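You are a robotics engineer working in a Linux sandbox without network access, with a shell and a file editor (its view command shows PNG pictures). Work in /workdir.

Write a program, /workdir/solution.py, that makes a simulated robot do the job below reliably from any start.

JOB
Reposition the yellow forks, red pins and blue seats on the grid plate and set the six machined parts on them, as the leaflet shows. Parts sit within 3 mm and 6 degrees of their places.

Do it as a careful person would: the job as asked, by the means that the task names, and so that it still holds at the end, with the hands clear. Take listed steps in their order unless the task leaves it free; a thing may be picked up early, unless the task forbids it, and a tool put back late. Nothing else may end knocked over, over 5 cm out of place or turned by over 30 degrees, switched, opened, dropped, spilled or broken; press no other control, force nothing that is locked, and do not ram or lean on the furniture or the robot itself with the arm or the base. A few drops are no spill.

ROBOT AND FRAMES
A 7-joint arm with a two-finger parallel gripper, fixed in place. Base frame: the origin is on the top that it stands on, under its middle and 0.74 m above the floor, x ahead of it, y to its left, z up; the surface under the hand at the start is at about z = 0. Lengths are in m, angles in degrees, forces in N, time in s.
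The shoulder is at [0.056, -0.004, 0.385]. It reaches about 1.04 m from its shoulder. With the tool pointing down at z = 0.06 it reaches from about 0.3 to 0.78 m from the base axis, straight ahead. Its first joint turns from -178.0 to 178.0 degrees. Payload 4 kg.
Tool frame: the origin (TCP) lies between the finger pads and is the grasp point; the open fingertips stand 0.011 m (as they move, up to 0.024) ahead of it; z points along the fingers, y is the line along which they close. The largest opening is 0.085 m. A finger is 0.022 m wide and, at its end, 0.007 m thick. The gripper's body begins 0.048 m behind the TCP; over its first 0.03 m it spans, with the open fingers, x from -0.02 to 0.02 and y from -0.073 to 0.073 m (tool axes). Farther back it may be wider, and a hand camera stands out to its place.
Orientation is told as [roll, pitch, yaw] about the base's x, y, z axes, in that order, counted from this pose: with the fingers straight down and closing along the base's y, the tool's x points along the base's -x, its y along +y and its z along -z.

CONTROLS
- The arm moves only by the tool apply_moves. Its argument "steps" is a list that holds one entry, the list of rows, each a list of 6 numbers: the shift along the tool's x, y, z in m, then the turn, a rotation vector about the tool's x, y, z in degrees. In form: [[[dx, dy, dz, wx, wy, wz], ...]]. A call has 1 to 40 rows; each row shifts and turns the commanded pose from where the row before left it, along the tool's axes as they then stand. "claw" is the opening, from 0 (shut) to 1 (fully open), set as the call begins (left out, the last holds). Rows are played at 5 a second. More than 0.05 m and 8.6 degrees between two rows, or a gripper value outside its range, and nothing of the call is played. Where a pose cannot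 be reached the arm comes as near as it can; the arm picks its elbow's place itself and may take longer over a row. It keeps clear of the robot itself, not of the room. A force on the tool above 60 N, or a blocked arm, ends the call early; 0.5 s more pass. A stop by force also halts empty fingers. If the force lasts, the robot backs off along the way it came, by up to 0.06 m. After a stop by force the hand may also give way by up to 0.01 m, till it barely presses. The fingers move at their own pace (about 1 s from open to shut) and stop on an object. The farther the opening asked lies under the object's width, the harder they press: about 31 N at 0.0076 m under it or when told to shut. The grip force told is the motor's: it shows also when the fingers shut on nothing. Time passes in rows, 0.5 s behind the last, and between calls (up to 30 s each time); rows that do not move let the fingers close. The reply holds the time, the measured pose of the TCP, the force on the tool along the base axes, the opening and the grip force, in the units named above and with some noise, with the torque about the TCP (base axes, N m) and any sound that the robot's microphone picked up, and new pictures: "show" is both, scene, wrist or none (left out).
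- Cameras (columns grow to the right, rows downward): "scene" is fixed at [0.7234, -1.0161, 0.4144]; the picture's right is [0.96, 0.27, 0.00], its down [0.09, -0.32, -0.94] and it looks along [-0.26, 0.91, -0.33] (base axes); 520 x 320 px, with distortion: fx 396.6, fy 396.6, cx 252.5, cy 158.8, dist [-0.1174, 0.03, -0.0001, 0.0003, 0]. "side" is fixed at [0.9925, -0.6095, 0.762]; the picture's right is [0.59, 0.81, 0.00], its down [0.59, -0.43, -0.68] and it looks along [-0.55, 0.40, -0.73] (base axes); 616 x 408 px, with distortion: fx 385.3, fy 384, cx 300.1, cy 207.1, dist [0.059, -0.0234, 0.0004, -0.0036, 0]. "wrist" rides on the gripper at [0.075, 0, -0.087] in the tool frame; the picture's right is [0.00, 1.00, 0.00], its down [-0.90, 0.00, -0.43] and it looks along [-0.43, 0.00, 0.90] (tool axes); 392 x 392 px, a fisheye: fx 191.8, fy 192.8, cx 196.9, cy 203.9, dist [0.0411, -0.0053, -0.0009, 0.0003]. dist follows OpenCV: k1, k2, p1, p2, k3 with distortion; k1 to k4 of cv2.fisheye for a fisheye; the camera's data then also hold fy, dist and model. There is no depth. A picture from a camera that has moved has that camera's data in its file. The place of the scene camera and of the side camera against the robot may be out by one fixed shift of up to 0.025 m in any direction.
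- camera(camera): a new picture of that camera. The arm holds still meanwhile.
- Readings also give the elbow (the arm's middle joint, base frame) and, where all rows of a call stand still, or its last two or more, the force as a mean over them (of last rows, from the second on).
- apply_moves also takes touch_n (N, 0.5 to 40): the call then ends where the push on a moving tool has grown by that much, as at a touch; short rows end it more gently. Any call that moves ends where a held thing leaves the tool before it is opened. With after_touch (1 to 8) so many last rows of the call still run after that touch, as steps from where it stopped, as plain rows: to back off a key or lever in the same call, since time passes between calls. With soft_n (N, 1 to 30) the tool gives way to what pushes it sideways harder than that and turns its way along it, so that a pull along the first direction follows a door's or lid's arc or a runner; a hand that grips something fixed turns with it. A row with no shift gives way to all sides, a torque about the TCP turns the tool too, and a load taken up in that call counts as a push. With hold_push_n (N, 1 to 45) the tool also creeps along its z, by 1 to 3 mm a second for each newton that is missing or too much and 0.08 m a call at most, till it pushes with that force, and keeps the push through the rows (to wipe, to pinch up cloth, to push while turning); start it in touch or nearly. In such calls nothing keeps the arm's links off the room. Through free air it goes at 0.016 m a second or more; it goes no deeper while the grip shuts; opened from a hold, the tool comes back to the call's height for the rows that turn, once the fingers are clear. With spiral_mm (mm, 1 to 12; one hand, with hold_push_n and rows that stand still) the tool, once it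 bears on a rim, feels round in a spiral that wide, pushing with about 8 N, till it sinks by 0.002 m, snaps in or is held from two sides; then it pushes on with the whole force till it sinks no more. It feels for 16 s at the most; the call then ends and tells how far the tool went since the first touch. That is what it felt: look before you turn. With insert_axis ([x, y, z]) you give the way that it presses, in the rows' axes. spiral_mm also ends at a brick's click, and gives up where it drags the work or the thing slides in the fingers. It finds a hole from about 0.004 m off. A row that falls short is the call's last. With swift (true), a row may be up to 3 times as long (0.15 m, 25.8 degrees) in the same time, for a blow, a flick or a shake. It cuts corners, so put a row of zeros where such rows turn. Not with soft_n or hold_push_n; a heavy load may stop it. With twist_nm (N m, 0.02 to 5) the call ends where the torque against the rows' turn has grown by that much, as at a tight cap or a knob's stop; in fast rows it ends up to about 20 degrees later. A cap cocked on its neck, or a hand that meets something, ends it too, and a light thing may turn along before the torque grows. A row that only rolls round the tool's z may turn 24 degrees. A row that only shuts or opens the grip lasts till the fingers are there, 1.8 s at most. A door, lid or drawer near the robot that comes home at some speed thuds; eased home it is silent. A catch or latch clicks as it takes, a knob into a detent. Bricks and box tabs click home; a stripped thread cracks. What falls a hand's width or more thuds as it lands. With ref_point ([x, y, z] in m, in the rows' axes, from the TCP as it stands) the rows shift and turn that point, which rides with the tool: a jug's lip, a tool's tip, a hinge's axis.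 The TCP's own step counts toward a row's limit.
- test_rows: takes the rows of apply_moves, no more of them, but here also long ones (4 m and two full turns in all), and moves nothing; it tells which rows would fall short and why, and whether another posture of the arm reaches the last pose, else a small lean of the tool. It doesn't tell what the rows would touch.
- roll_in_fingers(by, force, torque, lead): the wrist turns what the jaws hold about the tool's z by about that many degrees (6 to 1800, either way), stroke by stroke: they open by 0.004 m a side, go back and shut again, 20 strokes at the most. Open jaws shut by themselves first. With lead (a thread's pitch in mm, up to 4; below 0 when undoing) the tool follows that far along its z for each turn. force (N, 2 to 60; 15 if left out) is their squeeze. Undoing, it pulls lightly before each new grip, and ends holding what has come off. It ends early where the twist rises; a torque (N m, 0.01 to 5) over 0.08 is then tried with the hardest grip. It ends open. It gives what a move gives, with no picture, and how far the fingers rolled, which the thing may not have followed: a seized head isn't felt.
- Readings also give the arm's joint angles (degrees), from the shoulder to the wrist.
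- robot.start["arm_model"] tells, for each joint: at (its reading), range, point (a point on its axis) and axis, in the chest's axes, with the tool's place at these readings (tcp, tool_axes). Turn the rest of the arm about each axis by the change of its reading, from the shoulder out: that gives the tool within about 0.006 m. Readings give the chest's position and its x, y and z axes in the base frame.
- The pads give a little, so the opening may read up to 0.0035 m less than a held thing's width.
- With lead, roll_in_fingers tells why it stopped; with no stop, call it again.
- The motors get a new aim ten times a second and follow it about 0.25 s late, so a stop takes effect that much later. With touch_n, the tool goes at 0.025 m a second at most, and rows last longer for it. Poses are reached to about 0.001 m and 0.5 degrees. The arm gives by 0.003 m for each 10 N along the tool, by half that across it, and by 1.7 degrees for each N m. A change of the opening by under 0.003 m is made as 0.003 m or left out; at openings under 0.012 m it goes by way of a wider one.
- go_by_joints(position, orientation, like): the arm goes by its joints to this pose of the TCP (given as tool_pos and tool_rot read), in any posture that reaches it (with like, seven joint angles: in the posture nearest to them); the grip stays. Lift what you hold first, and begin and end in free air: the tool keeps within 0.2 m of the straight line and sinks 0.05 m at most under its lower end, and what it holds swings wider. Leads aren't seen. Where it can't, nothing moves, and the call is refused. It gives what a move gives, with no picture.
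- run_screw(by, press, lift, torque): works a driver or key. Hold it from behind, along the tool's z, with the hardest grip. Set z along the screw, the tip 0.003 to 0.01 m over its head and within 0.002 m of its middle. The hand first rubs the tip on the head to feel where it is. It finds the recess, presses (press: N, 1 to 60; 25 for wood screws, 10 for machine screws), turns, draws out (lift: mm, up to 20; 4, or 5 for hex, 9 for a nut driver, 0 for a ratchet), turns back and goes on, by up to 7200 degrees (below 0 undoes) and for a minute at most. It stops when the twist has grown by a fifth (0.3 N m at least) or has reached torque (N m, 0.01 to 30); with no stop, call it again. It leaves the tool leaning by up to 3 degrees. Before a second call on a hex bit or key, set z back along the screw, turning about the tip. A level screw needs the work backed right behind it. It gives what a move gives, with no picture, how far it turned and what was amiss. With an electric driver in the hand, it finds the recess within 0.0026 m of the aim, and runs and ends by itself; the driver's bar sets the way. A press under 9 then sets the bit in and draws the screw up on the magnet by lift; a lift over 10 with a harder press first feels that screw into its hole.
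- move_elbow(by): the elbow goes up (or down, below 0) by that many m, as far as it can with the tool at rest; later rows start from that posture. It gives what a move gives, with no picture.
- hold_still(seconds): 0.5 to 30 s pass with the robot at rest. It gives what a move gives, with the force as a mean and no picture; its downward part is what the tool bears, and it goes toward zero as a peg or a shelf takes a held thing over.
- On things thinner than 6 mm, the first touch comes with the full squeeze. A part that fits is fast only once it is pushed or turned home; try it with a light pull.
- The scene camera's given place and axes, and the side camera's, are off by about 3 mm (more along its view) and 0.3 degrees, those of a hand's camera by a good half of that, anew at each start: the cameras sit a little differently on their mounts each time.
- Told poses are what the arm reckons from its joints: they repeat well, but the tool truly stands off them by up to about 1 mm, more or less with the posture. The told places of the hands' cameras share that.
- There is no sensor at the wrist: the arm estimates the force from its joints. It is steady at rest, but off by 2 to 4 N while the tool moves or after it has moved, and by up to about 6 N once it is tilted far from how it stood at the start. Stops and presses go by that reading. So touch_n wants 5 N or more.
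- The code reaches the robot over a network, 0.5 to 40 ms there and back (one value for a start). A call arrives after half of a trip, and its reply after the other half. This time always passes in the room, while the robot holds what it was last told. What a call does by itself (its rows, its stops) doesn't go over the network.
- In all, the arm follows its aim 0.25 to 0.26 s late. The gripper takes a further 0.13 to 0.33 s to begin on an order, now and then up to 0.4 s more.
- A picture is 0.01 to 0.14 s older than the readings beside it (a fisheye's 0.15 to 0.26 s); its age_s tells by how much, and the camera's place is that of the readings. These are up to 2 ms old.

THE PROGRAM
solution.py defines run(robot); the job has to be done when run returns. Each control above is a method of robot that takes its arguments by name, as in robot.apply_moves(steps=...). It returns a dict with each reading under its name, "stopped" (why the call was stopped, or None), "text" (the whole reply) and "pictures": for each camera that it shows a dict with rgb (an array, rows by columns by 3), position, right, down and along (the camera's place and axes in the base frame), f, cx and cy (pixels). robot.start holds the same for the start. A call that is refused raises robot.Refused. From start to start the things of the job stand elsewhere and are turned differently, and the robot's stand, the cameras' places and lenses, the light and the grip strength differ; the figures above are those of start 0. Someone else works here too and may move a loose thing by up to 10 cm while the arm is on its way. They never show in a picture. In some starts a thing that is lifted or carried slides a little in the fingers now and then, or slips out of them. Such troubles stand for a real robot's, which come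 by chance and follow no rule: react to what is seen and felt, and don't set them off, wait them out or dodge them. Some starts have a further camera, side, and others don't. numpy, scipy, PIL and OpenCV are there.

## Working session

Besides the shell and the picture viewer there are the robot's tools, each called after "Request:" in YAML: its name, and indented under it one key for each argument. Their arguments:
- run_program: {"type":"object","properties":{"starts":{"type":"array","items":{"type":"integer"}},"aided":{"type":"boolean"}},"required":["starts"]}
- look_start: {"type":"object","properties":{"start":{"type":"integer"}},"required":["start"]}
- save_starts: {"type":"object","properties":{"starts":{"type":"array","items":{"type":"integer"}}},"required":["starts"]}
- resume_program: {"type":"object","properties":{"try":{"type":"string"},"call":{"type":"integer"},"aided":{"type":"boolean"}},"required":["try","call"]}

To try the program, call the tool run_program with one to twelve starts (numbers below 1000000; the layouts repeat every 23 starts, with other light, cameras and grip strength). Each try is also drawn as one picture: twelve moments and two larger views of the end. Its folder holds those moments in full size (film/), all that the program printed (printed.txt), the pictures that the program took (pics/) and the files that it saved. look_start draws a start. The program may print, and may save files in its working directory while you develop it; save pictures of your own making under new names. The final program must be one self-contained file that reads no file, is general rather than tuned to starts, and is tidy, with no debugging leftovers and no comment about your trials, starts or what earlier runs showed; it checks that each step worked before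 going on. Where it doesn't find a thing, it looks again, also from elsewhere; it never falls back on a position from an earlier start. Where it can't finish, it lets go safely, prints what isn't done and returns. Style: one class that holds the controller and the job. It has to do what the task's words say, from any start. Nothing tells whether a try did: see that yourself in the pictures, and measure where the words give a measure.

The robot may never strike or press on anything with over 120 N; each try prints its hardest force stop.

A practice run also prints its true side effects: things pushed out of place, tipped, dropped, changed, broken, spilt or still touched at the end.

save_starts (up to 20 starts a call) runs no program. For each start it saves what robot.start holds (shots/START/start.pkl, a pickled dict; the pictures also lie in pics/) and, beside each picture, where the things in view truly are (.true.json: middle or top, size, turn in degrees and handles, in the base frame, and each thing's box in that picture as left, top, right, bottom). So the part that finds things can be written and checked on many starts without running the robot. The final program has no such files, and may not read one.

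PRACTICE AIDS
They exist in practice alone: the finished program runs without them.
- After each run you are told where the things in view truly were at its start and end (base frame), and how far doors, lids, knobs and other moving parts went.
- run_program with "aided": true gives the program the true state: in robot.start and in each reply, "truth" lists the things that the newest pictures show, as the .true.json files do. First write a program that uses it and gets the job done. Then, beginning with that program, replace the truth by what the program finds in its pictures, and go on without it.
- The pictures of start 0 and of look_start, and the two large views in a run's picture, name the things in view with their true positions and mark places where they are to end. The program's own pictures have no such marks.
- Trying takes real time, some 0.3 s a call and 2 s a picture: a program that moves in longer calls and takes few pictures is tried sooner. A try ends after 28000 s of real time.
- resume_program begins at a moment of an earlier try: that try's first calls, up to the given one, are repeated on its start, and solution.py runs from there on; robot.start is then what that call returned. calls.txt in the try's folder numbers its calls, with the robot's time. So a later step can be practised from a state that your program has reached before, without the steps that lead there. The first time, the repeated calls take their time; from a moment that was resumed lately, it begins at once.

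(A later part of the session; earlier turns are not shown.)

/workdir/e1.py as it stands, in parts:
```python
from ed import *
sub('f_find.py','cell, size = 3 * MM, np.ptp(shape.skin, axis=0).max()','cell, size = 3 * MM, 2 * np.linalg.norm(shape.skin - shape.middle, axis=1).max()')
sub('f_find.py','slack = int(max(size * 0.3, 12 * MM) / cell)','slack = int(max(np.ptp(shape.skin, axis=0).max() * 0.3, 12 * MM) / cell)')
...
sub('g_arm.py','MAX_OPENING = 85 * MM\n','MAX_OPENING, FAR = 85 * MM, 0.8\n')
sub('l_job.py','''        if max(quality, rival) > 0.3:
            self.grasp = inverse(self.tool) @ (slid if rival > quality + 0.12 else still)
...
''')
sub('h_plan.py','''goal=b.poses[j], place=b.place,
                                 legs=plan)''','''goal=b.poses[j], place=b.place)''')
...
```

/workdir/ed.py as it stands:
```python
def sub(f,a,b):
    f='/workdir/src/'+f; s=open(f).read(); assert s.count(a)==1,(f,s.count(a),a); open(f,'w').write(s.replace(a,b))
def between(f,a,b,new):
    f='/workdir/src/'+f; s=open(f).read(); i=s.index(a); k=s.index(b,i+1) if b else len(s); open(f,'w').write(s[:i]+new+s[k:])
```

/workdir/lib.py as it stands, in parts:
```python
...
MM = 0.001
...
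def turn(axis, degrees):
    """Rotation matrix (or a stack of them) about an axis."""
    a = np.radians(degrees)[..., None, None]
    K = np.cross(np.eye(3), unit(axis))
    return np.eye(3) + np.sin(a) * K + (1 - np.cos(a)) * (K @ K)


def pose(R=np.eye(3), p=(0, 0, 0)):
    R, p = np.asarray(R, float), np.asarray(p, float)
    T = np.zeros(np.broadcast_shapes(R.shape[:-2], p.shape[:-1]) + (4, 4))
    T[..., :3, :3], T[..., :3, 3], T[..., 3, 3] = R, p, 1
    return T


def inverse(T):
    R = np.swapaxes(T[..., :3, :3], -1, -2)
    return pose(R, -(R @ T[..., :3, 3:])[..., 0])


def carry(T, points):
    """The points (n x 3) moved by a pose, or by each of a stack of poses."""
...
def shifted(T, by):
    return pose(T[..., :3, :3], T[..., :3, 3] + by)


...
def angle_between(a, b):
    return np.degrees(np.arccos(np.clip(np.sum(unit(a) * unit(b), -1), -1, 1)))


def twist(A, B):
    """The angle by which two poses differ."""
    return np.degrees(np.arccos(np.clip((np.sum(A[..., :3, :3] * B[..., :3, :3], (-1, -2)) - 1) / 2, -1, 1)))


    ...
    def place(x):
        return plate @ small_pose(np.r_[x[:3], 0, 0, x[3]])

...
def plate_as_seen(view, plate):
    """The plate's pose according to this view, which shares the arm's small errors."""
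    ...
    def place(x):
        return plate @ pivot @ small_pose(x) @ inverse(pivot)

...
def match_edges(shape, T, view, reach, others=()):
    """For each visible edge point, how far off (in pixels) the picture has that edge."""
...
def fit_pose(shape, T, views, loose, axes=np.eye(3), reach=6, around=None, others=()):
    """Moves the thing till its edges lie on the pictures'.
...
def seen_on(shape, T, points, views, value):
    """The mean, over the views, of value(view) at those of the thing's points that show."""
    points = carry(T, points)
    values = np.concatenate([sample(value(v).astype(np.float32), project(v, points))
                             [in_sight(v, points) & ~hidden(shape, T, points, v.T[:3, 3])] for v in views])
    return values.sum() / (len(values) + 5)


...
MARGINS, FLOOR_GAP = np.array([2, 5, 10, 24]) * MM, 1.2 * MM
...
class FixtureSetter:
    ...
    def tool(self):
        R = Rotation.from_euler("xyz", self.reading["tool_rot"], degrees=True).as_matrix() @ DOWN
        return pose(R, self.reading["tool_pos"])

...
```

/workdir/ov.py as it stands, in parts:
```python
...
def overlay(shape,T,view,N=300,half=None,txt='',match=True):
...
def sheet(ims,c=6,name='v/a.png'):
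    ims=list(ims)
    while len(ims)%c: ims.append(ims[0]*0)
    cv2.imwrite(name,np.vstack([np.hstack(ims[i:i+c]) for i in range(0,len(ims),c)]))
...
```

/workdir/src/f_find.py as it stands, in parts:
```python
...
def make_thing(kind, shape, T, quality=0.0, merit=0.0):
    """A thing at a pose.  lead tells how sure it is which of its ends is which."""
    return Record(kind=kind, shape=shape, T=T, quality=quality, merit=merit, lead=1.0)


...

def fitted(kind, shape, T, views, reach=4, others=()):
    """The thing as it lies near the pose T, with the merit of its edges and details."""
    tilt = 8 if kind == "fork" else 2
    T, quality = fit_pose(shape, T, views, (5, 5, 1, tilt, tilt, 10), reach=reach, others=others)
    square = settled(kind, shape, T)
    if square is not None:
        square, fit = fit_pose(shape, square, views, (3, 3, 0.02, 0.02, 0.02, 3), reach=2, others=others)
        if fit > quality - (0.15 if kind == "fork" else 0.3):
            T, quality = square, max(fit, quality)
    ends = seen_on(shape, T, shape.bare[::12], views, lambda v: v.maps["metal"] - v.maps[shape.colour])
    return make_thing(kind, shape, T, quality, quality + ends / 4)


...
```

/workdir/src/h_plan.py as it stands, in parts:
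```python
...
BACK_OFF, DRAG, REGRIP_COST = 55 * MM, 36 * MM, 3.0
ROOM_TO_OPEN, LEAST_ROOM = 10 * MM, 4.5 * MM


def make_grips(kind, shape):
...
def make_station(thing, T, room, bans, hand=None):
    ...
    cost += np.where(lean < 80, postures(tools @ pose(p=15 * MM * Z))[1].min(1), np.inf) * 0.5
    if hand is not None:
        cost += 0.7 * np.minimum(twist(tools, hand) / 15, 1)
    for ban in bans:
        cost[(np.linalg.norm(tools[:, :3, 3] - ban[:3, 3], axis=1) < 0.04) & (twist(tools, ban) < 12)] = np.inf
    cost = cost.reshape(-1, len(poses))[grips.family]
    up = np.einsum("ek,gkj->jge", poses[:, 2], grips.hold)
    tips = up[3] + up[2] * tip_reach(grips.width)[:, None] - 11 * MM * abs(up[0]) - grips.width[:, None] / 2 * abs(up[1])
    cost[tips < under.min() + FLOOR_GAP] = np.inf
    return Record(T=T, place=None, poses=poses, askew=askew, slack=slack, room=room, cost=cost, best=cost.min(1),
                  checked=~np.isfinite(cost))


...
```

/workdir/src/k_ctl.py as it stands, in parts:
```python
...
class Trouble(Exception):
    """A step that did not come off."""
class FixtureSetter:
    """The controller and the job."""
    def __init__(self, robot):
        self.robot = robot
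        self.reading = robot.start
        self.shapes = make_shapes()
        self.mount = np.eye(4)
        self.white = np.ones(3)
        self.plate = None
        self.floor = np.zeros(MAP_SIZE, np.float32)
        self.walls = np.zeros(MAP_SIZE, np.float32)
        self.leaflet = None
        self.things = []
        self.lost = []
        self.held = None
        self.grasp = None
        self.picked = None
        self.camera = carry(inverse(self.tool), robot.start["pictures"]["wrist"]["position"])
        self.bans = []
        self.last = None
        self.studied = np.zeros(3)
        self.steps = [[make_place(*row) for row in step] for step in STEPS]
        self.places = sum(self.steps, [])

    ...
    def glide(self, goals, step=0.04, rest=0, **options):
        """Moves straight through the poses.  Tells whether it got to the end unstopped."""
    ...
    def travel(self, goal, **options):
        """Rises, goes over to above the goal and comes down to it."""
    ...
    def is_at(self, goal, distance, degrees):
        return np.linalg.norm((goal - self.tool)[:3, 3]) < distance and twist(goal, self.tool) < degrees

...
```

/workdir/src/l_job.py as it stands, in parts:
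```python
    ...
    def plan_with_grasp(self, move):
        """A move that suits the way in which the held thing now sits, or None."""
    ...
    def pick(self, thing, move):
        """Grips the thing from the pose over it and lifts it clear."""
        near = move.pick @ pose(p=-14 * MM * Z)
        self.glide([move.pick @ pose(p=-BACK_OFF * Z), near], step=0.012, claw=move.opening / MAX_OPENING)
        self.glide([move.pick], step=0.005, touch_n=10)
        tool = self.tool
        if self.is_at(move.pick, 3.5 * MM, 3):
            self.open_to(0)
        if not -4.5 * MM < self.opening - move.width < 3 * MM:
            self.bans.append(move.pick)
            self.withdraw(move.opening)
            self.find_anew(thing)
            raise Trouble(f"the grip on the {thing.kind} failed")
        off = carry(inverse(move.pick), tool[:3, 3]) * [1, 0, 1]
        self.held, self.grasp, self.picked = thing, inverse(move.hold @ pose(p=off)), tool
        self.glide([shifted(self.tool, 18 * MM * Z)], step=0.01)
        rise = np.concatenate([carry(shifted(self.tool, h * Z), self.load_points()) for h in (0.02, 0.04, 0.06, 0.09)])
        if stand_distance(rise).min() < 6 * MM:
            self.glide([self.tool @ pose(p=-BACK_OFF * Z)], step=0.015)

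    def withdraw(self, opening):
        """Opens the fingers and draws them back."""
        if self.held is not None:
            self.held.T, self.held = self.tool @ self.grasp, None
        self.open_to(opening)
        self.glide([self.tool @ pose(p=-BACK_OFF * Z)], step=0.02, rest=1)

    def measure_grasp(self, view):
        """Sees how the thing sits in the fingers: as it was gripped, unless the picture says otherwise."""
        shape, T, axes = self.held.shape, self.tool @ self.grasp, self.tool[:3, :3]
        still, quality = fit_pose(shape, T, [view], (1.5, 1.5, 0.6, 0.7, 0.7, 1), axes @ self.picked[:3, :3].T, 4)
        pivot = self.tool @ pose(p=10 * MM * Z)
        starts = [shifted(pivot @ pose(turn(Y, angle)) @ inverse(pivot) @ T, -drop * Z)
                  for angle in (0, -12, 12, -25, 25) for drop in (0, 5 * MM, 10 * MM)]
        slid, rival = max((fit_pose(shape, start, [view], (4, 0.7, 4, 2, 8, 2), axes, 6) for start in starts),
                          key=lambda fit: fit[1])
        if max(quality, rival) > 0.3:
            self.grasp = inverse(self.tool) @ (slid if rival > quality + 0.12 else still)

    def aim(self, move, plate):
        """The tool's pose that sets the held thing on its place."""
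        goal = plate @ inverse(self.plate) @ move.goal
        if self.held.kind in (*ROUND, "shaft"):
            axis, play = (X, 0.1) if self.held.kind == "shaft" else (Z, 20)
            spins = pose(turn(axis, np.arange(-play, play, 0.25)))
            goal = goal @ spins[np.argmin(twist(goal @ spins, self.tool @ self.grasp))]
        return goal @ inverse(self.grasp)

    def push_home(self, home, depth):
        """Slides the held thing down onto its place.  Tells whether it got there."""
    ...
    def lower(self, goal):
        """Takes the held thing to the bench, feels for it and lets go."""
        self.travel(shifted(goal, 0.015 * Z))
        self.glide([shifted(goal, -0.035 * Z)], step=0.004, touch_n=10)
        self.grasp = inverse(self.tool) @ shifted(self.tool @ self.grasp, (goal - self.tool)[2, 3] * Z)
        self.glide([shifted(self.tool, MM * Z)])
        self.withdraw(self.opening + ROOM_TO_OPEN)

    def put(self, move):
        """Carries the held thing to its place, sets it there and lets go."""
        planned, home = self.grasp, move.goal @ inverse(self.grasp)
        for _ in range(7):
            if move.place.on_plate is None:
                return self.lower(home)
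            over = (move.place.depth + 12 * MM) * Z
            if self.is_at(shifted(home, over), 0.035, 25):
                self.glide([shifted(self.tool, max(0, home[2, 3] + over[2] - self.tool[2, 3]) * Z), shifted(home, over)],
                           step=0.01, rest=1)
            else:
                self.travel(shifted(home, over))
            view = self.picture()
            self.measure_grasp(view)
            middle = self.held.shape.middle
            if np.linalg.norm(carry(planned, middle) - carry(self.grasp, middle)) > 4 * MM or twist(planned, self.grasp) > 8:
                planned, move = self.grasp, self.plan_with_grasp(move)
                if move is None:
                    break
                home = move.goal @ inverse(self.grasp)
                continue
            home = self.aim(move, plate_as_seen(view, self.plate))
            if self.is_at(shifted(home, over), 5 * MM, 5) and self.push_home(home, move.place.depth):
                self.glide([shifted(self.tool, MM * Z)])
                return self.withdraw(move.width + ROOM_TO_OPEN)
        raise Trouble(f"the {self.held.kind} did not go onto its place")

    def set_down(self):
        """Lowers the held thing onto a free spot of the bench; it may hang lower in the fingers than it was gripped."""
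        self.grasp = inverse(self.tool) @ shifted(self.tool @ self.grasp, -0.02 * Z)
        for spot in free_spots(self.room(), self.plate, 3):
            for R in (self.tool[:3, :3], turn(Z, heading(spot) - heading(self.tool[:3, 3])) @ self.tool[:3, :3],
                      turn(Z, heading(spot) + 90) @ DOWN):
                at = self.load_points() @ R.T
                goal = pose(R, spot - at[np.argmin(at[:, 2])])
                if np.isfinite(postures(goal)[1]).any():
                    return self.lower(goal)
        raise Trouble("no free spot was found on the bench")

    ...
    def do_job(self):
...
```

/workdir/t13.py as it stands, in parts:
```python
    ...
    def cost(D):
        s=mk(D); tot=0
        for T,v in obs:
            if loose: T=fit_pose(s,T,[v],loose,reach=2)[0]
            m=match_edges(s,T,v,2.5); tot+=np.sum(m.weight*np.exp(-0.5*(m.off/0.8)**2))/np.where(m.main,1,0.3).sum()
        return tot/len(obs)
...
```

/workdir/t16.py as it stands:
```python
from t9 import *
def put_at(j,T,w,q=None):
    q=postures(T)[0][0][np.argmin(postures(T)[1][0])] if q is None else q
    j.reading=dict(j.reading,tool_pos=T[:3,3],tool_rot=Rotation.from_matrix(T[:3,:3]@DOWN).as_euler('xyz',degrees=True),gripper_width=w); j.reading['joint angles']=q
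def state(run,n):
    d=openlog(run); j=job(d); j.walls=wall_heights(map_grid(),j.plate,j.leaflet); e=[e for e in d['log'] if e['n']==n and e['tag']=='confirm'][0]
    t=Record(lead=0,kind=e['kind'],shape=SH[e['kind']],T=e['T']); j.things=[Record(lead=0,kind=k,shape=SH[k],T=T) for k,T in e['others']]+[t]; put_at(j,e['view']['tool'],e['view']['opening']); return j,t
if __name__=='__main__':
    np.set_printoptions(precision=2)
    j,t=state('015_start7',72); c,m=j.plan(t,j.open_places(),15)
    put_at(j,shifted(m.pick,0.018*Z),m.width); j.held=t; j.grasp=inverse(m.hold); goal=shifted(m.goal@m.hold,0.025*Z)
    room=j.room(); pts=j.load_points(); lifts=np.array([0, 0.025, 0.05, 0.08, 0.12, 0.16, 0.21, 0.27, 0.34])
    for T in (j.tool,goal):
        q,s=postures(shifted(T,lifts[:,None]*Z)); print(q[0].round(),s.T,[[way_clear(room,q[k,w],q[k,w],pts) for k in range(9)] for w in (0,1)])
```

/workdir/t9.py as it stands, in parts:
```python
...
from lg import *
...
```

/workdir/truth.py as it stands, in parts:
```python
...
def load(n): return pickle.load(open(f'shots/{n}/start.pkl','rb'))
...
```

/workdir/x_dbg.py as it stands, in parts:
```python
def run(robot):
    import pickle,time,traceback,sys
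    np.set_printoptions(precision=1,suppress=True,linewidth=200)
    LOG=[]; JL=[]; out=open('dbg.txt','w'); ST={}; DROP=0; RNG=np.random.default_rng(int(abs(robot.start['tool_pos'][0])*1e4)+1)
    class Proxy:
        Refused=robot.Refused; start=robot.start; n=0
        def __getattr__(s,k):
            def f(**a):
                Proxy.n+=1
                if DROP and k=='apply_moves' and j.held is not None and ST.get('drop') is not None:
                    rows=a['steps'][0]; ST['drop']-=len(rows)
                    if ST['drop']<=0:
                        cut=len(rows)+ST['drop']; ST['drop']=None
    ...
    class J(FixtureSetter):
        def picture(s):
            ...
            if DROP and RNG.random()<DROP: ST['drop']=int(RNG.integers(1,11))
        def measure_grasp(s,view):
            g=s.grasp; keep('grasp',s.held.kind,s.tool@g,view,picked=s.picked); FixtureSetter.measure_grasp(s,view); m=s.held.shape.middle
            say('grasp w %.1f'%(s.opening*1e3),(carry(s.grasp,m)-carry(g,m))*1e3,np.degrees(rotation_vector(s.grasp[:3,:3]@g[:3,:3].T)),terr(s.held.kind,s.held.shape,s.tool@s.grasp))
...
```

```bash
cd /workdir && export OMP_NUM_THREADS=1 OPENBLAS_NUM_THREADS=1 && cat > t32.py <<'E'
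# in-hand fits against truth: all rival fits
from t16 import *
np.set_printoptions(precision=1,suppress=True)
rows=pickle.load(open('cache/grasps.pkl','rb')); out=[]
for r in rows:
    e=r['e']; v=vw(r,e); kind=e['kind']; shape=SH[kind]; T=e['T']; tool=v.tool; axes=tool[:3,:3]
    c=carry(T,shape.middle); tt=[t for t in e['truth'] if 'centre' in t and kind.split()[-1] in t['name']]
    if not tt: continue
    t=min(tt,key=lambda t:np.linalg.norm(c-t['centre']))
    still=fit_pose(shape,T,[v],(1.5,1.5,0.6,0.7,0.7,1),axes@e['picked'][:3,:3].T,4)
    pivot=tool@pose(p=10*MM*Z)
    starts=[shifted(pivot@pose(turn(Y,a))@inverse(pivot)@T,-drop*Z) for a in (0,-12,12,-25,25) for drop in (0,5*MM,10*MM)]
    fits=[still]+[fit_pose(shape,s,[v],(4,0.7,4,2,8,2),axes,6) for s in starts]
    out.append(dict(r=r,truth=t,fits=fits))
pickle.dump(out,open('cache/grasps2.pkl','wb'))
E
time python3 t32.py; cat > t33.py <<'E'
from t16 import *
np.set_printoptions(precision=1,suppress=True)
out=pickle.load(open('cache/grasps2.pkl','rb'))
for i,o in enumerate(out):
    e=o['r']['e']; shape=SH[e['kind']]; t=o['truth']; T=e['T']; F=o['fits']
    def err(T): return np.linalg.norm(carry(T,shape.middle)-t['centre'])*1e3
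    def dt(T): 
        a=angle_between(T[:3,2],Z); return min(abs(a-t['tilt']),abs(180-a-t['tilt'])) if e['kind']!='shaft' else 0
    k=1+np.argmax([f[1] for f in F[1:]]); use=k if F[k][1]>F[0][1]+0.12 else 0
    if use or err(F[use][0])>3 or dt(F[use][0])>4:
        print(i,o['r']['run'],e['n'],e['kind'],'believed %.1f %.0f'%(err(T),dt(T)),'| still q%.2f %.1f %.0f'%(F[0][1],err(F[0][0]),dt(F[0][0])),'| slid q%.2f %.1f %.0f'%(F[k][1],err(F[k][0]),dt(F[k][0])),'move',(carry(F[k][0],shape.middle)-carry(T,shape.middle))*1e3,'%.0f'%twist(F[k][0],T),'USED'*bool(use),'lean %.0f'%angle_between(e['view']['tool'][:3,2],-Z))
E
python3 t33.py
```

```text
19 018_start12 206 pin believed 0.2 0 | still q0.45 0.6 1 | slid q0.65 4.9 19 move [ 2.4  2.1 -3.8] 20 USED lean 0
53 018_start5 142 pin believed 1.7 0 | still q0.61 1.3 0 | slid q0.73 3.2 4 move [-1.1 -0.5 -1.9] 4 USED lean 15
65 018_start7 30 fork believed 2.4 7 | still q0.42 1.2 3 | slid q0.67 1.2 1 move [-1.9 -1.9 -1.1] 6 USED lean 52
78 018_start7 268 tie bar believed 1.5 0 | still q0.50 0.5 0 | slid q0.64 4.9 2 move [-0.3  0.  -5.9] 3 USED lean 1
79 018_start7 270 tie bar believed 5.0 2 | still q0.55 4.9 3 | slid q0.69 2.1 1 move [0.1 0.6 3. ] 4 USED lean 3
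91 020_start1 150 seat believed 0.8 1 | still q0.58 1.3 1 | slid q0.71 3.1 7 move [ 1.9  1.5 -1.3] 8 USED lean 23
92 020_start1 152 seat believed 3.1 7 | still q0.65 3.3 7 | slid q0.70 7.1 10 move [4.1 2.1 0.6] 17  lean 30
112 020_start10 215 tie bar believed 2.9 1 | still q0.54 1.5 0 | slid q0.74 2.2 0 move [-0.8 -0.9 -4. ] 1 USED lean 30
138 020_start12 58 pin believed 1.1 0 | still q0.49 1.6 0 | slid q0.73 4.4 19 move [-0.2  1.7 -3.1] 19 USED lean 0
145 020_start12 200 seat believed 1.7 1 | still q0.43 2.0 1 | slid q0.62 5.0 5 move [ 2.2 -1.6 -1.9] 6 USED lean 23
146 020_start12 202 seat believed 5.2 7 | still q0.63 5.6 7 | slid q0.64 5.7 7 move [ 0.5 -0.1 -0.3] 0  lean 29
187 020_start16 43 fork believed 17.6 0 | still q0.18 17.6 1 | slid q0.83 1.2 1 move [  0.1   0.9 -18.1] 1 USED lean 15
188 020_start16 45 fork believed 3.6 4 | still q0.56 2.9 3 | slid q0.75 0.5 1 move [ 0.4 -0.2 -3.8] 4 USED lean 15
193 020_start16 130 pin believed 3.0 1 | still q0.54 2.2 1 | slid q0.76 1.5 1 move [ 1.3 -0.3 -3.4] 2 USED lean 23
198 020_start16 221 seat believed 3.6 1 | still q0.33 2.1 1 | slid q0.48 1.0 1 move [-1.   1.4 -3.5] 2 USED lean 15
238 020_start6 72 pin believed 0.6 0 | still q0.46 0.9 0 | slid q0.66 4.2 20 move [-0.4  1.6 -3.8] 20 USED lean 0
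240 020_start6 115 pin believed 1.9 1 | still q0.41 1.4 1 | slid q0.63 3.7 2 move [ 0.3 -1.6 -4.8] 4 USED lean 0
241 020_start6 119 pin believed 3.2 4 | still q0.64 3.4 4 | slid q0.64 3.2 3 move [-0.3 -0.3  0.3] 1  lean 3
243 020_start6 150 pin believed 0.4 0 | still q0.62 0.9 0 | slid q0.91 4.9 10 move [-1.8  1.6 -3.8] 10 USED lean 22
244 020_start6 152 pin believed 5.1 11 | still q0.84 5.1 11 | slid q0.87 5.7 10 move [ 0.   0.1 -0.6] 1  lean 33
280 022_start21 141 fork believed 5.5 2 | still q0.48 2.4 1 | slid q0.72 1.7 0 move [-3.8 -0.6 -5.6] 2 USED lean 67
288 022_start21 343 seat believed 1.2 2 | still q0.54 1.5 1 | slid q0.71 2.7 2 move [ 2.7 -2.2  1.6] 4 USED lean 45
289 022_start21 364 seat believed 3.6 4 | still q0.50 3.6 4 | slid q0.76 2.2 12 move [ 0.5 -2.5 -2.3] 16 USED lean 45
290 022_start21 369 seat believed 3.3 9 | still q0.72 2.0 9 | slid q0.75 3.9 11 move [ 3.4 -5.5  0.8] 20  lean 29
299 022_start22 84 fork believed 7.6 7 | still q0.27 8.3 7 | slid q0.68 2.1 2 move [-0.4 -0.7 -6.2] 5 USED lean 15
316 022_start26 46 fork believed 3.1 0 | still q0.59 3.3 0 | slid q0.59 3.6 1 move [-0.5 -0.1 -1.3] 1  lean 30
327 022_start26 380 tie bar believed 4.5 1 | still q0.69 3.6 1 | slid q0.74 2.2 0 move [0.6 0.3 2.4] 1  lean 15
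336 022_start40 81 fork believed 3.2 1 | still q0.48 3.2 0 | slid q0.54 2.7 1 move [ 0.7 -0.2  0.8] 2  lean 45
339 022_start40 232 pin believed 1.6 0 | still q0.45 1.2 0 | slid q0.57 5.7 28 move [ 0.3  4.6 -5.7] 28 USED lean 67
352 022_start43 403 pin believed 1.2 0 | still q0.35 1.6 0 | slid q0.48 6.4 22 move [ 2.5 -0.6 -5. ] 22 USED lean 60
353 022_start43 408 pin believed 5.6 22 | still q0.48 5.4 22 | slid q0.53 3.9 22 move [ 0.  -0.1  1.7] 0  lean 38
354 022_start43 413 pin believed 5.3 23 | still q0.45 5.2 23 | slid q0.53 2.1 8 move [ 0.5 -2.   4.3] 16  lean 38
355 022_start43 415 pin believed 4.9 24 | still q0.47 4.7 24 | slid q0.55 2.4 9 move [ 0.5 -1.7  6.3] 15  lean 39
356 022_start43 447 pin believed 1.4 15 | still q0.43 3.3 15 | slid q0.55 1.2 2 move [-0.   0.4  0.2] 13 USED lean 30
360 022_start43 524 seat believed 1.4 2 | still q0.48 1.5 1 | slid q0.66 1.4 0 move [ 0.1 -1.6 -0.9] 3 USED lean 45
real	3m10.177s
user	3m9.252s
sys	0m1.211s
```

```bash
cd /workdir && export OMP_NUM_THREADS=1 OPENBLAS_NUM_THREADS=1 && cat > t34.py <<'E'
from t16 import *
import sys
out=pickle.load(open('cache/grasps2.pkl','rb')); a=[];b=[];c=[]
for i in map(int,sys.argv[1:]):
    o=out[i]; e=o['r']['e']; v=vw(o['r'],e); shape=SH[e['kind']]; F=o['fits']; k=1+np.argmax([f[1] for f in F[1:]])
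    a.append(overlay(shape,F[0][0],v,260,txt='%d still %.2f'%(i,F[0][1]))); b.append(overlay(shape,F[k][0],v,260,txt='slid %.2f'%F[k][1]))
sheet(a+b,len(a))
E
rm -f v/a.png; python3 t34.py 19 138 238 240 243 145
```

```text
(no output)
```

View /workdir/v/a.png

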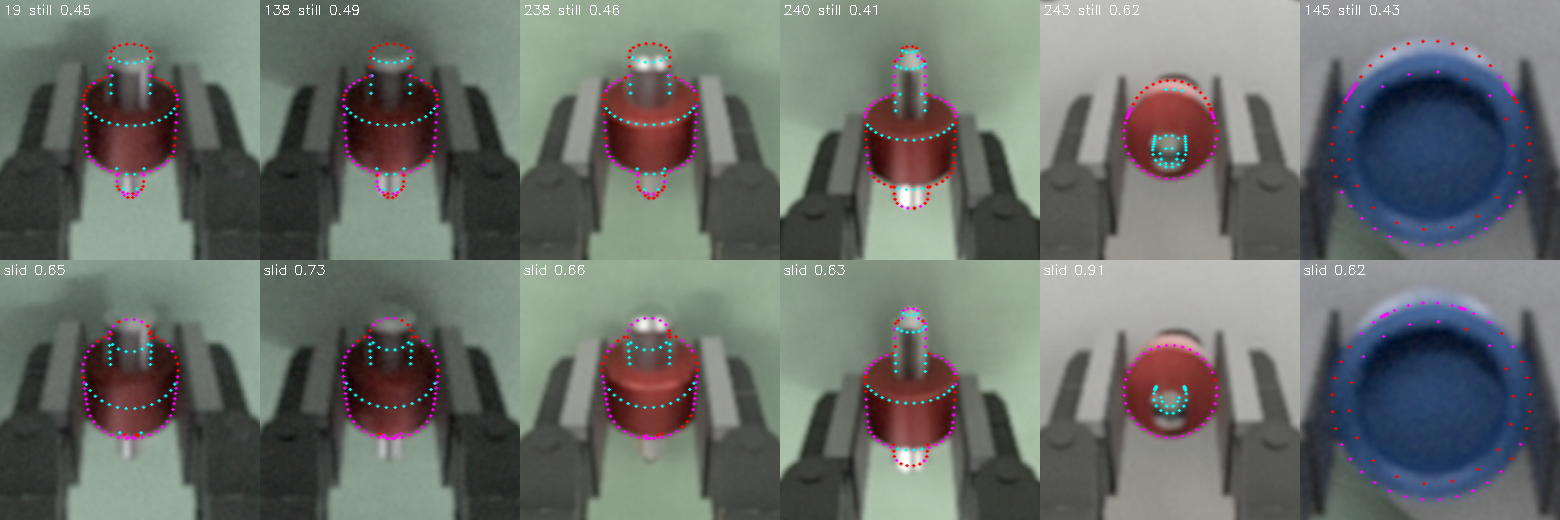

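```bash
cd /workdir && export OMP_NUM_THREADS=1 OPENBLAS_NUM_THREADS=1 && cat > t35.py <<'E'
from t16 import *
np.set_printoptions(precision=2,suppress=True)
out=pickle.load(open('cache/grasps2.pkl','rb'))
def scores(shape,T,v):
    m=match_edges(shape,T,v,3)
    if m.main.sum()<8: return np.zeros(3)
    f=m.weight*np.exp(-0.5*(m.off/1.5)**2)
    col=seen_on(shape,T,shape.bare[::6],[v],lambda v:v.maps['metal']-v.maps[shape.colour]) if len(shape.bare) else 0
    return np.array([f[m.main].mean(),f.sum(),col])
for i,o in enumerate(out):
    e=o['r']['e']; shape=SH[e['kind']]; t=o['truth']; T=e['T']; F=o['fits']
    def err(T): return np.linalg.norm(carry(T,shape.middle)-t['centre'])*1e3
    def dt(T): 
        a=angle_between(T[:3,2],Z); return min(abs(a-t['tilt']),abs(180-a-t['tilt'])) if e['kind']!='shaft' else 0
    k=1+np.argmax([f[1] for f in F[1:]]); use=k if F[k][1]>F[0][1]+0.1 else 0
    if use or err(F[use][0])>4 or dt(F[use][0])>4:
        v=vw(o['r'],e); a,b=scores(shape,F[0][0],v),scores(shape,F[k][0],v)
        good=err(F[k][0])+dt(F[k][0])/3<err(F[0][0])+dt(F[0][0])/3
        print(i,e['kind'][:5],'GOOD' if good else 'bad ','| %.1f %.0f'%(err(F[0][0]),dt(F[0][0])),'> %.1f %.0f'%(err(F[k][0]),dt(F[k][0])),'dq %.2f'%(F[k][1]-F[0][1]),'coarse %.2f>%.2f'%(a[0],b[0]),'sum x%.2f'%(b[1]/a[1]),'ends %.2f'%(b[2]-a[2]),'tw %.0f'%twist(F[k][0],T))
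E
python3 t35.py
```

```text
6 pin bad  | 1.8 1 > 1.5 4 dq 0.11 coarse 0.80>0.84 sum x0.90 ends -0.16 tw 6
19 pin bad  | 0.6 1 > 4.9 19 dq 0.20 coarse 0.66>0.80 sum x1.06 ends 0.23 tw 20
53 pin bad  | 1.3 0 > 3.2 4 dq 0.12 coarse 0.84>0.86 sum x0.96 ends 0.03 tw 4
65 fork GOOD | 1.2 3 > 1.2 1 dq 0.25 coarse 0.67>0.84 sum x1.31 ends 0.00 tw 6
71 pin bad  | 1.0 0 > 3.2 0 dq 0.11 coarse 0.73>0.79 sum x1.07 ends -0.05 tw 11
78 tie b bad  | 0.5 0 > 4.9 2 dq 0.14 coarse 0.77>0.77 sum x1.00 ends 0.00 tw 3
79 tie b GOOD | 4.9 3 > 2.1 1 dq 0.14 coarse 0.67>0.80 sum x1.18 ends 0.00 tw 4
86 pin bad  | 1.1 0 > 3.3 19 dq 0.10 coarse 0.72>0.87 sum x0.99 ends 0.14 tw 19
91 seat bad  | 1.3 1 > 3.1 7 dq 0.13 coarse 0.73>0.76 sum x0.77 ends 0.00 tw 8
92 seat bad  | 3.3 7 > 7.1 10 dq 0.06 coarse 0.80>0.79 sum x0.98 ends 0.00 tw 17
112 tie b bad  | 1.5 0 > 2.2 0 dq 0.20 coarse 0.76>0.89 sum x1.17 ends 0.00 tw 1
127 seat bad  | 1.9 2 > 2.5 1 dq 0.11 coarse 0.77>0.82 sum x1.41 ends 0.00 tw 3
138 pin bad  | 1.6 0 > 4.4 19 dq 0.24 coarse 0.72>0.87 sum x1.05 ends -0.06 tw 19
141 pin bad  | 2.0 0 > 3.9 10 dq 0.11 coarse 0.78>0.83 sum x0.99 ends -0.34 tw 11
145 seat bad  | 2.0 1 > 5.0 5 dq 0.19 coarse 0.57>0.75 sum x1.32 ends 0.00 tw 6
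146 seat bad  | 5.6 7 > 5.7 7 dq 0.00 coarse 0.77>0.78 sum x1.01 ends 0.00 tw 0
152 steel bad  | 0.9 0 > 9.5 15 dq 0.10 coarse 0.66>0.66 sum x0.67 ends 0.00 tw 16
187 fork GOOD | 17.6 1 > 1.2 1 dq 0.65 coarse 0.24>0.92 sum x3.66 ends 0.17 tw 1
188 fork GOOD | 2.9 3 > 0.5 1 dq 0.19 coarse 0.80>0.88 sum x1.09 ends 0.50 tw 4
193 pin GOOD | 2.2 1 > 1.5 1 dq 0.22 coarse 0.79>0.87 sum x1.10 ends 0.01 tw 2
198 seat GOOD | 2.1 1 > 1.0 1 dq 0.15 coarse 0.54>0.61 sum x1.13 ends 0.00 tw 2
216 steel bad  | 1.2 0 > 2.3 2 dq 0.11 coarse 0.80>0.84 sum x1.21 ends 0.00 tw 2
226 seat bad  | 1.1 0 > 1.7 2 dq 0.10 coarse 0.73>0.76 sum x1.04 ends 0.06 tw 2
238 pin bad  | 0.9 0 > 4.2 20 dq 0.20 coarse 0.61>0.79 sum x1.14 ends -0.05 tw 20
240 pin bad  | 1.4 1 > 3.7 2 dq 0.22 coarse 0.75>0.79 sum x1.00 ends 0.00 tw 4
243 pin bad  | 0.9 0 > 4.9 10 dq 0.29 coarse 0.74>0.98 sum x0.98 ends -0.29 tw 10
244 pin bad  | 5.1 11 > 5.7 10 dq 0.03 coarse 0.93>0.93 sum x1.01 ends 0.02 tw 1
251 tie b bad  | 1.1 0 > 4.6 0 dq 0.11 coarse 0.86>0.86 sum x1.09 ends 0.00 tw 2
260 pin bad  | 1.2 1 > 1.0 5 dq 0.10 coarse 0.88>0.94 sum x0.92 ends -0.23 tw 5
280 fork GOOD | 2.4 1 > 1.7 0 dq 0.24 coarse 0.70>0.86 sum x1.01 ends 0.00 tw 2
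288 seat bad  | 1.5 1 > 2.7 2 dq 0.18 coarse 0.75>0.82 sum x1.45 ends 0.00 tw 4
289 seat bad  | 3.6 4 > 2.2 12 dq 0.26 coarse 0.74>0.83 sum x1.50 ends 0.00 tw 16
290 seat bad  | 2.0 9 > 3.9 11 dq 0.03 coarse 0.82>0.83 sum x1.00 ends 0.00 tw 20
299 fork GOOD | 8.3 7 > 2.1 2 dq 0.41 coarse 0.39>0.80 sum x2.16 ends 0.21 tw 5
332 fork GOOD | 1.8 4 > 2.3 1 dq 0.10 coarse 0.73>0.78 sum x1.07 ends 0.02 tw 3
339 pin bad  | 1.2 0 > 5.7 28 dq 0.12 coarse 0.60>0.59 sum x0.61 ends -0.77 tw 28
352 pin bad  | 1.6 0 > 6.4 22 dq 0.13 coarse 0.50>0.63 sum x0.72 ends -0.71 tw 22
353 pin GOOD | 5.4 22 > 3.9 22 dq 0.05 coarse 0.59>0.66 sum x1.08 ends 0.00 tw 0
354 pin GOOD | 5.2 23 > 2.1 8 dq 0.07 coarse 0.53>0.72 sum x1.72 ends 0.40 tw 16
355 pin GOOD | 4.7 24 > 2.4 9 dq 0.08 coarse 0.55>0.70 sum x1.60 ends 0.41 tw 15
356 pin GOOD | 3.3 15 > 1.2 2 dq 0.12 coarse 0.65>0.68 sum x1.25 ends 0.33 tw 13
360 seat GOOD | 1.5 1 > 1.4 0 dq 0.18 coarse 0.75>0.87 sum x1.15 ends 0.02 tw 3
```

```bash
cd /workdir && export OMP_NUM_THREADS=1 OPENBLAS_NUM_THREADS=1 && cp -r src cache/src_ctx5 && python3 - <<'E'
from ed import *
sub('f_find.py','''def fitted(kind, shape, T, views, reach=4, others=()):''','''def ends_agree(shape, T, views):
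    """From -1 to 1: how far the views show steel where the thing's bare ends should be."""
    return seen_on(shape, T, shape.bare[::8], views, lambda v: v.maps["metal"] - v.maps[shape.colour])


def fitted(kind, shape, T, views, reach=4, others=()):''')
sub('f_find.py','''    ends = seen_on(shape, T, shape.bare[::12], views, lambda v: v.maps["metal"] - v.maps[shape.colour])
    return make_thing(kind, shape, T, quality, quality + ends / 4)''','''    return make_thing(kind, shape, T, quality, quality + ends_agree(shape, T, views) / 4)''')
between('l_job.py','    def measure_grasp(self, view):','    def aim(self','''    def measure_grasp(self, view, trust):
        """Sees how the thing sits in the fingers.

        It counts as sitting as it was gripped unless the picture says otherwise;
        the more trust there is, the plainer the picture has to show a turn.
        """
        shape, axes, pivot = self.held.shape, self.tool[:3, :3], self.tool @ pose(p=10 * MM * Z)
        gripped, last = self.tool @ self.gripped, self.tool @ self.grasp
        starts = [shifted(pivot @ pose(turn(Y, angle)) @ inverse(pivot) @ last, -drop * MM * Z)
                  for angle in (0, -12, 12, -25, 25) for drop in (0, 5, 10, 16)]
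        fits = [fit_pose(shape, gripped, [view], (1.5, 1.5, 0.6, 0.7, 0.7, 1), axes @ self.picked[:3, :3].T, 4)]
        fits += [fit_pose(shape, start, [view], (4, 0.7, 4, 2, 6, 2), axes, 6) for start in starts]
        merits = [quality + ends_agree(shape, T, [view]) / 3 - trust * min(twist(T, gripped) / 55, 0.3) - 0.1 * (k > 0)
                  for k, (T, quality) in enumerate(fits)]
        T, quality = fits[np.argmax(merits)]
        if quality > 0.3:
            self.grasp = inverse(self.tool) @ T

''')
sub('l_job.py','''        self.held, self.grasp, self.picked = thing, inverse(move.hold @ pose(p=off)), tool
''','''        self.held, self.picked = thing, tool
        self.grasp = self.gripped = inverse(move.hold @ pose(p=off))
''')
sub('k_ctl.py','''        self.grasp = None
''','''        self.grasp = None
        self.gripped = None
''')
between('l_job.py','    def put(self, move):','    def set_down(self','''    def put(self, move):
        """Carries the held thing to its place, sets it there and lets go."""
        planned, home, trust = self.grasp, move.goal @ inverse(self.grasp), 1.0
        for _ in range(7):
            if move.place.on_plate is None:
                return self.lower(home)
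            over = (move.place.depth + 19 * MM) * Z
            if self.is_at(shifted(home, over), 0.04, 25):
                rise = max(0, home[2, 3] + over[2] - self.tool[2, 3])
                self.glide([shifted(self.tool, rise * Z), shifted(home, over)], step=0.01, rest=1)
            else:
                self.travel(shifted(home, over))
            view = self.picture()
            self.measure_grasp(view, trust)
            middle = self.held.shape.middle
            if np.linalg.norm(carry(planned, middle) - carry(self.grasp, middle)) > 4 * MM or twist(planned, self.grasp) > 8:
                planned, move = self.grasp, self.plan_with_grasp(move)
                if move is None:
                    break
                home = move.goal @ inverse(self.grasp)
                continue
            home = self.aim(move, plate_as_seen(view, self.plate))
            if self.is_at(shifted(home, over), 5 * MM, 5):
                if self.push_home(home, move.place.depth):
                    self.glide([shifted(self.tool, MM * Z)])
                    return self.withdraw(move.width + ROOM_TO_OPEN)
                trust /= 3
        raise Trouble(f"the {self.held.kind} did not go onto its place")

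''')
sub('h_plan.py','''    cost[tips < under.min() + FLOOR_GAP] = np.inf
''','''    cost[(tips < under.min() + FLOOR_GAP) | (np.outer(grips.width, abs(askew)) > MOST_SKEW)] = np.inf
''')
sub('h_plan.py','''ROOM_TO_OPEN, LEAST_ROOM = 10 * MM, 4.5 * MM
''','''ROOM_TO_OPEN, LEAST_ROOM = 10 * MM, 4.5 * MM
MOST_SKEW = 24 * 37 * MM  # degrees askew times width: the wider a thing, the less the closing fingers can turn it
''')
open('src/z_run.py','w').write('''

def run(robot):
    FixtureSetter(robot).do_job()
''')
E
sed -i 's/def measure_grasp(s,view):/def measure_grasp(s,view,trust):/; s/FixtureSetter.measure_grasp(s,view)/FixtureSetter.measure_grasp(s,view,trust)/; s/picked=s.picked)/picked=s.picked,gripped=s.gripped)/' x_dbg.py; python3 build.py; cat > t36.py <<'E'
from t16 import *
import sys
np.set_printoptions(precision=1,suppress=True)
out=pickle.load(open('cache/grasps2.pkl','rb'))
class J(FixtureSetter):
    def __init__(s): pass
    tool=None
for i in [6,19,53,65,71,78,86,91,112,127,138,141,145,152,187,188,193,198,238,240,243,280,288,289,299,332,339,352,356,360]:
    o=out[i]; e=o['r']['e']; shape=SH[e['kind']]; t=o['truth']; T=e['T']; v=vw(o['r'],e)
    def err(T): return np.linalg.norm(carry(T,shape.middle)-t['centre'])*1e3
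    def dt(T): 
        a=angle_between(T[:3,2],Z); return min(abs(a-t['tilt']),abs(180-a-t['tilt'])) if e['kind']!='shaft' else 0
    s=''
    for trust in (1,1/3):
        j=J(); j.tool=v.tool; j.held=Record(shape=shape); j.grasp=j.gripped=inverse(v.tool)@T; j.picked=e['picked']; j.measure_grasp(v,trust); R=j.tool@j.grasp
        s+=' | %.1f %.0f'%(err(R),dt(R))
    print(i,e['kind'],'%.1f %.0f'%(err(T),dt(T)),s)
E
python3 t36.py
```

```text
6 pin 1.2 2  | 1.8 1 | 1.8 1
19 pin 0.2 0  | 0.6 1 | 4.7 19
53 pin 1.7 0  | 1.3 0 | 3.5 4
65 fork 2.4 7  | 1.2 1 | 1.2 1
71 pin 0.5 0  | 1.0 0 | 1.0 0
78 tie bar 1.5 0  | 0.5 0 | 5.1 2
86 pin 0.9 0  | 1.1 0 | 1.1 0
91 seat 0.8 1  | 1.3 1 | 1.3 1
112 tie bar 2.9 1  | 2.2 0 | 2.2 0
127 seat 2.9 2  | 1.9 2 | 1.9 2
138 pin 1.1 0  | 1.6 0 | 4.1 0
141 pin 1.3 1  | 2.0 0 | 3.2 4
145 seat 1.7 1  | 2.0 1 | 5.4 5
152 steel bush 2.6 1  | 0.9 0 | 0.9 0
187 fork 17.6 0  | 1.4 1 | 1.4 1
188 fork 3.6 4  | 0.5 1 | 0.5 1
193 pin 3.0 1  | 1.4 1 | 1.4 1
198 seat 3.6 1  | 1.0 0 | 1.0 0
238 pin 0.6 0  | 0.9 0 | 0.9 0
240 pin 1.9 1  | 2.8 1 | 2.8 1
243 pin 0.4 0  | 0.9 0 | 4.3 10
280 fork 5.5 2  | 1.6 0 | 1.8 0
288 seat 1.2 2  | 1.5 1 | 1.3 0
289 seat 3.6 4  | 1.9 3 | 1.9 3
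299 fork 7.6 7  | 3.0 5 | 2.0 2
332 fork 3.0 4  | 1.8 4 | 1.8 4
339 pin 1.6 0  | 1.2 0 | 1.2 0
352 pin 1.2 0  | 1.6 0 | 1.6 0
356 pin 1.4 15  | 3.3 15 | 1.4 2
360 seat 1.4 2  | 1.3 1 | 1.3 1
```

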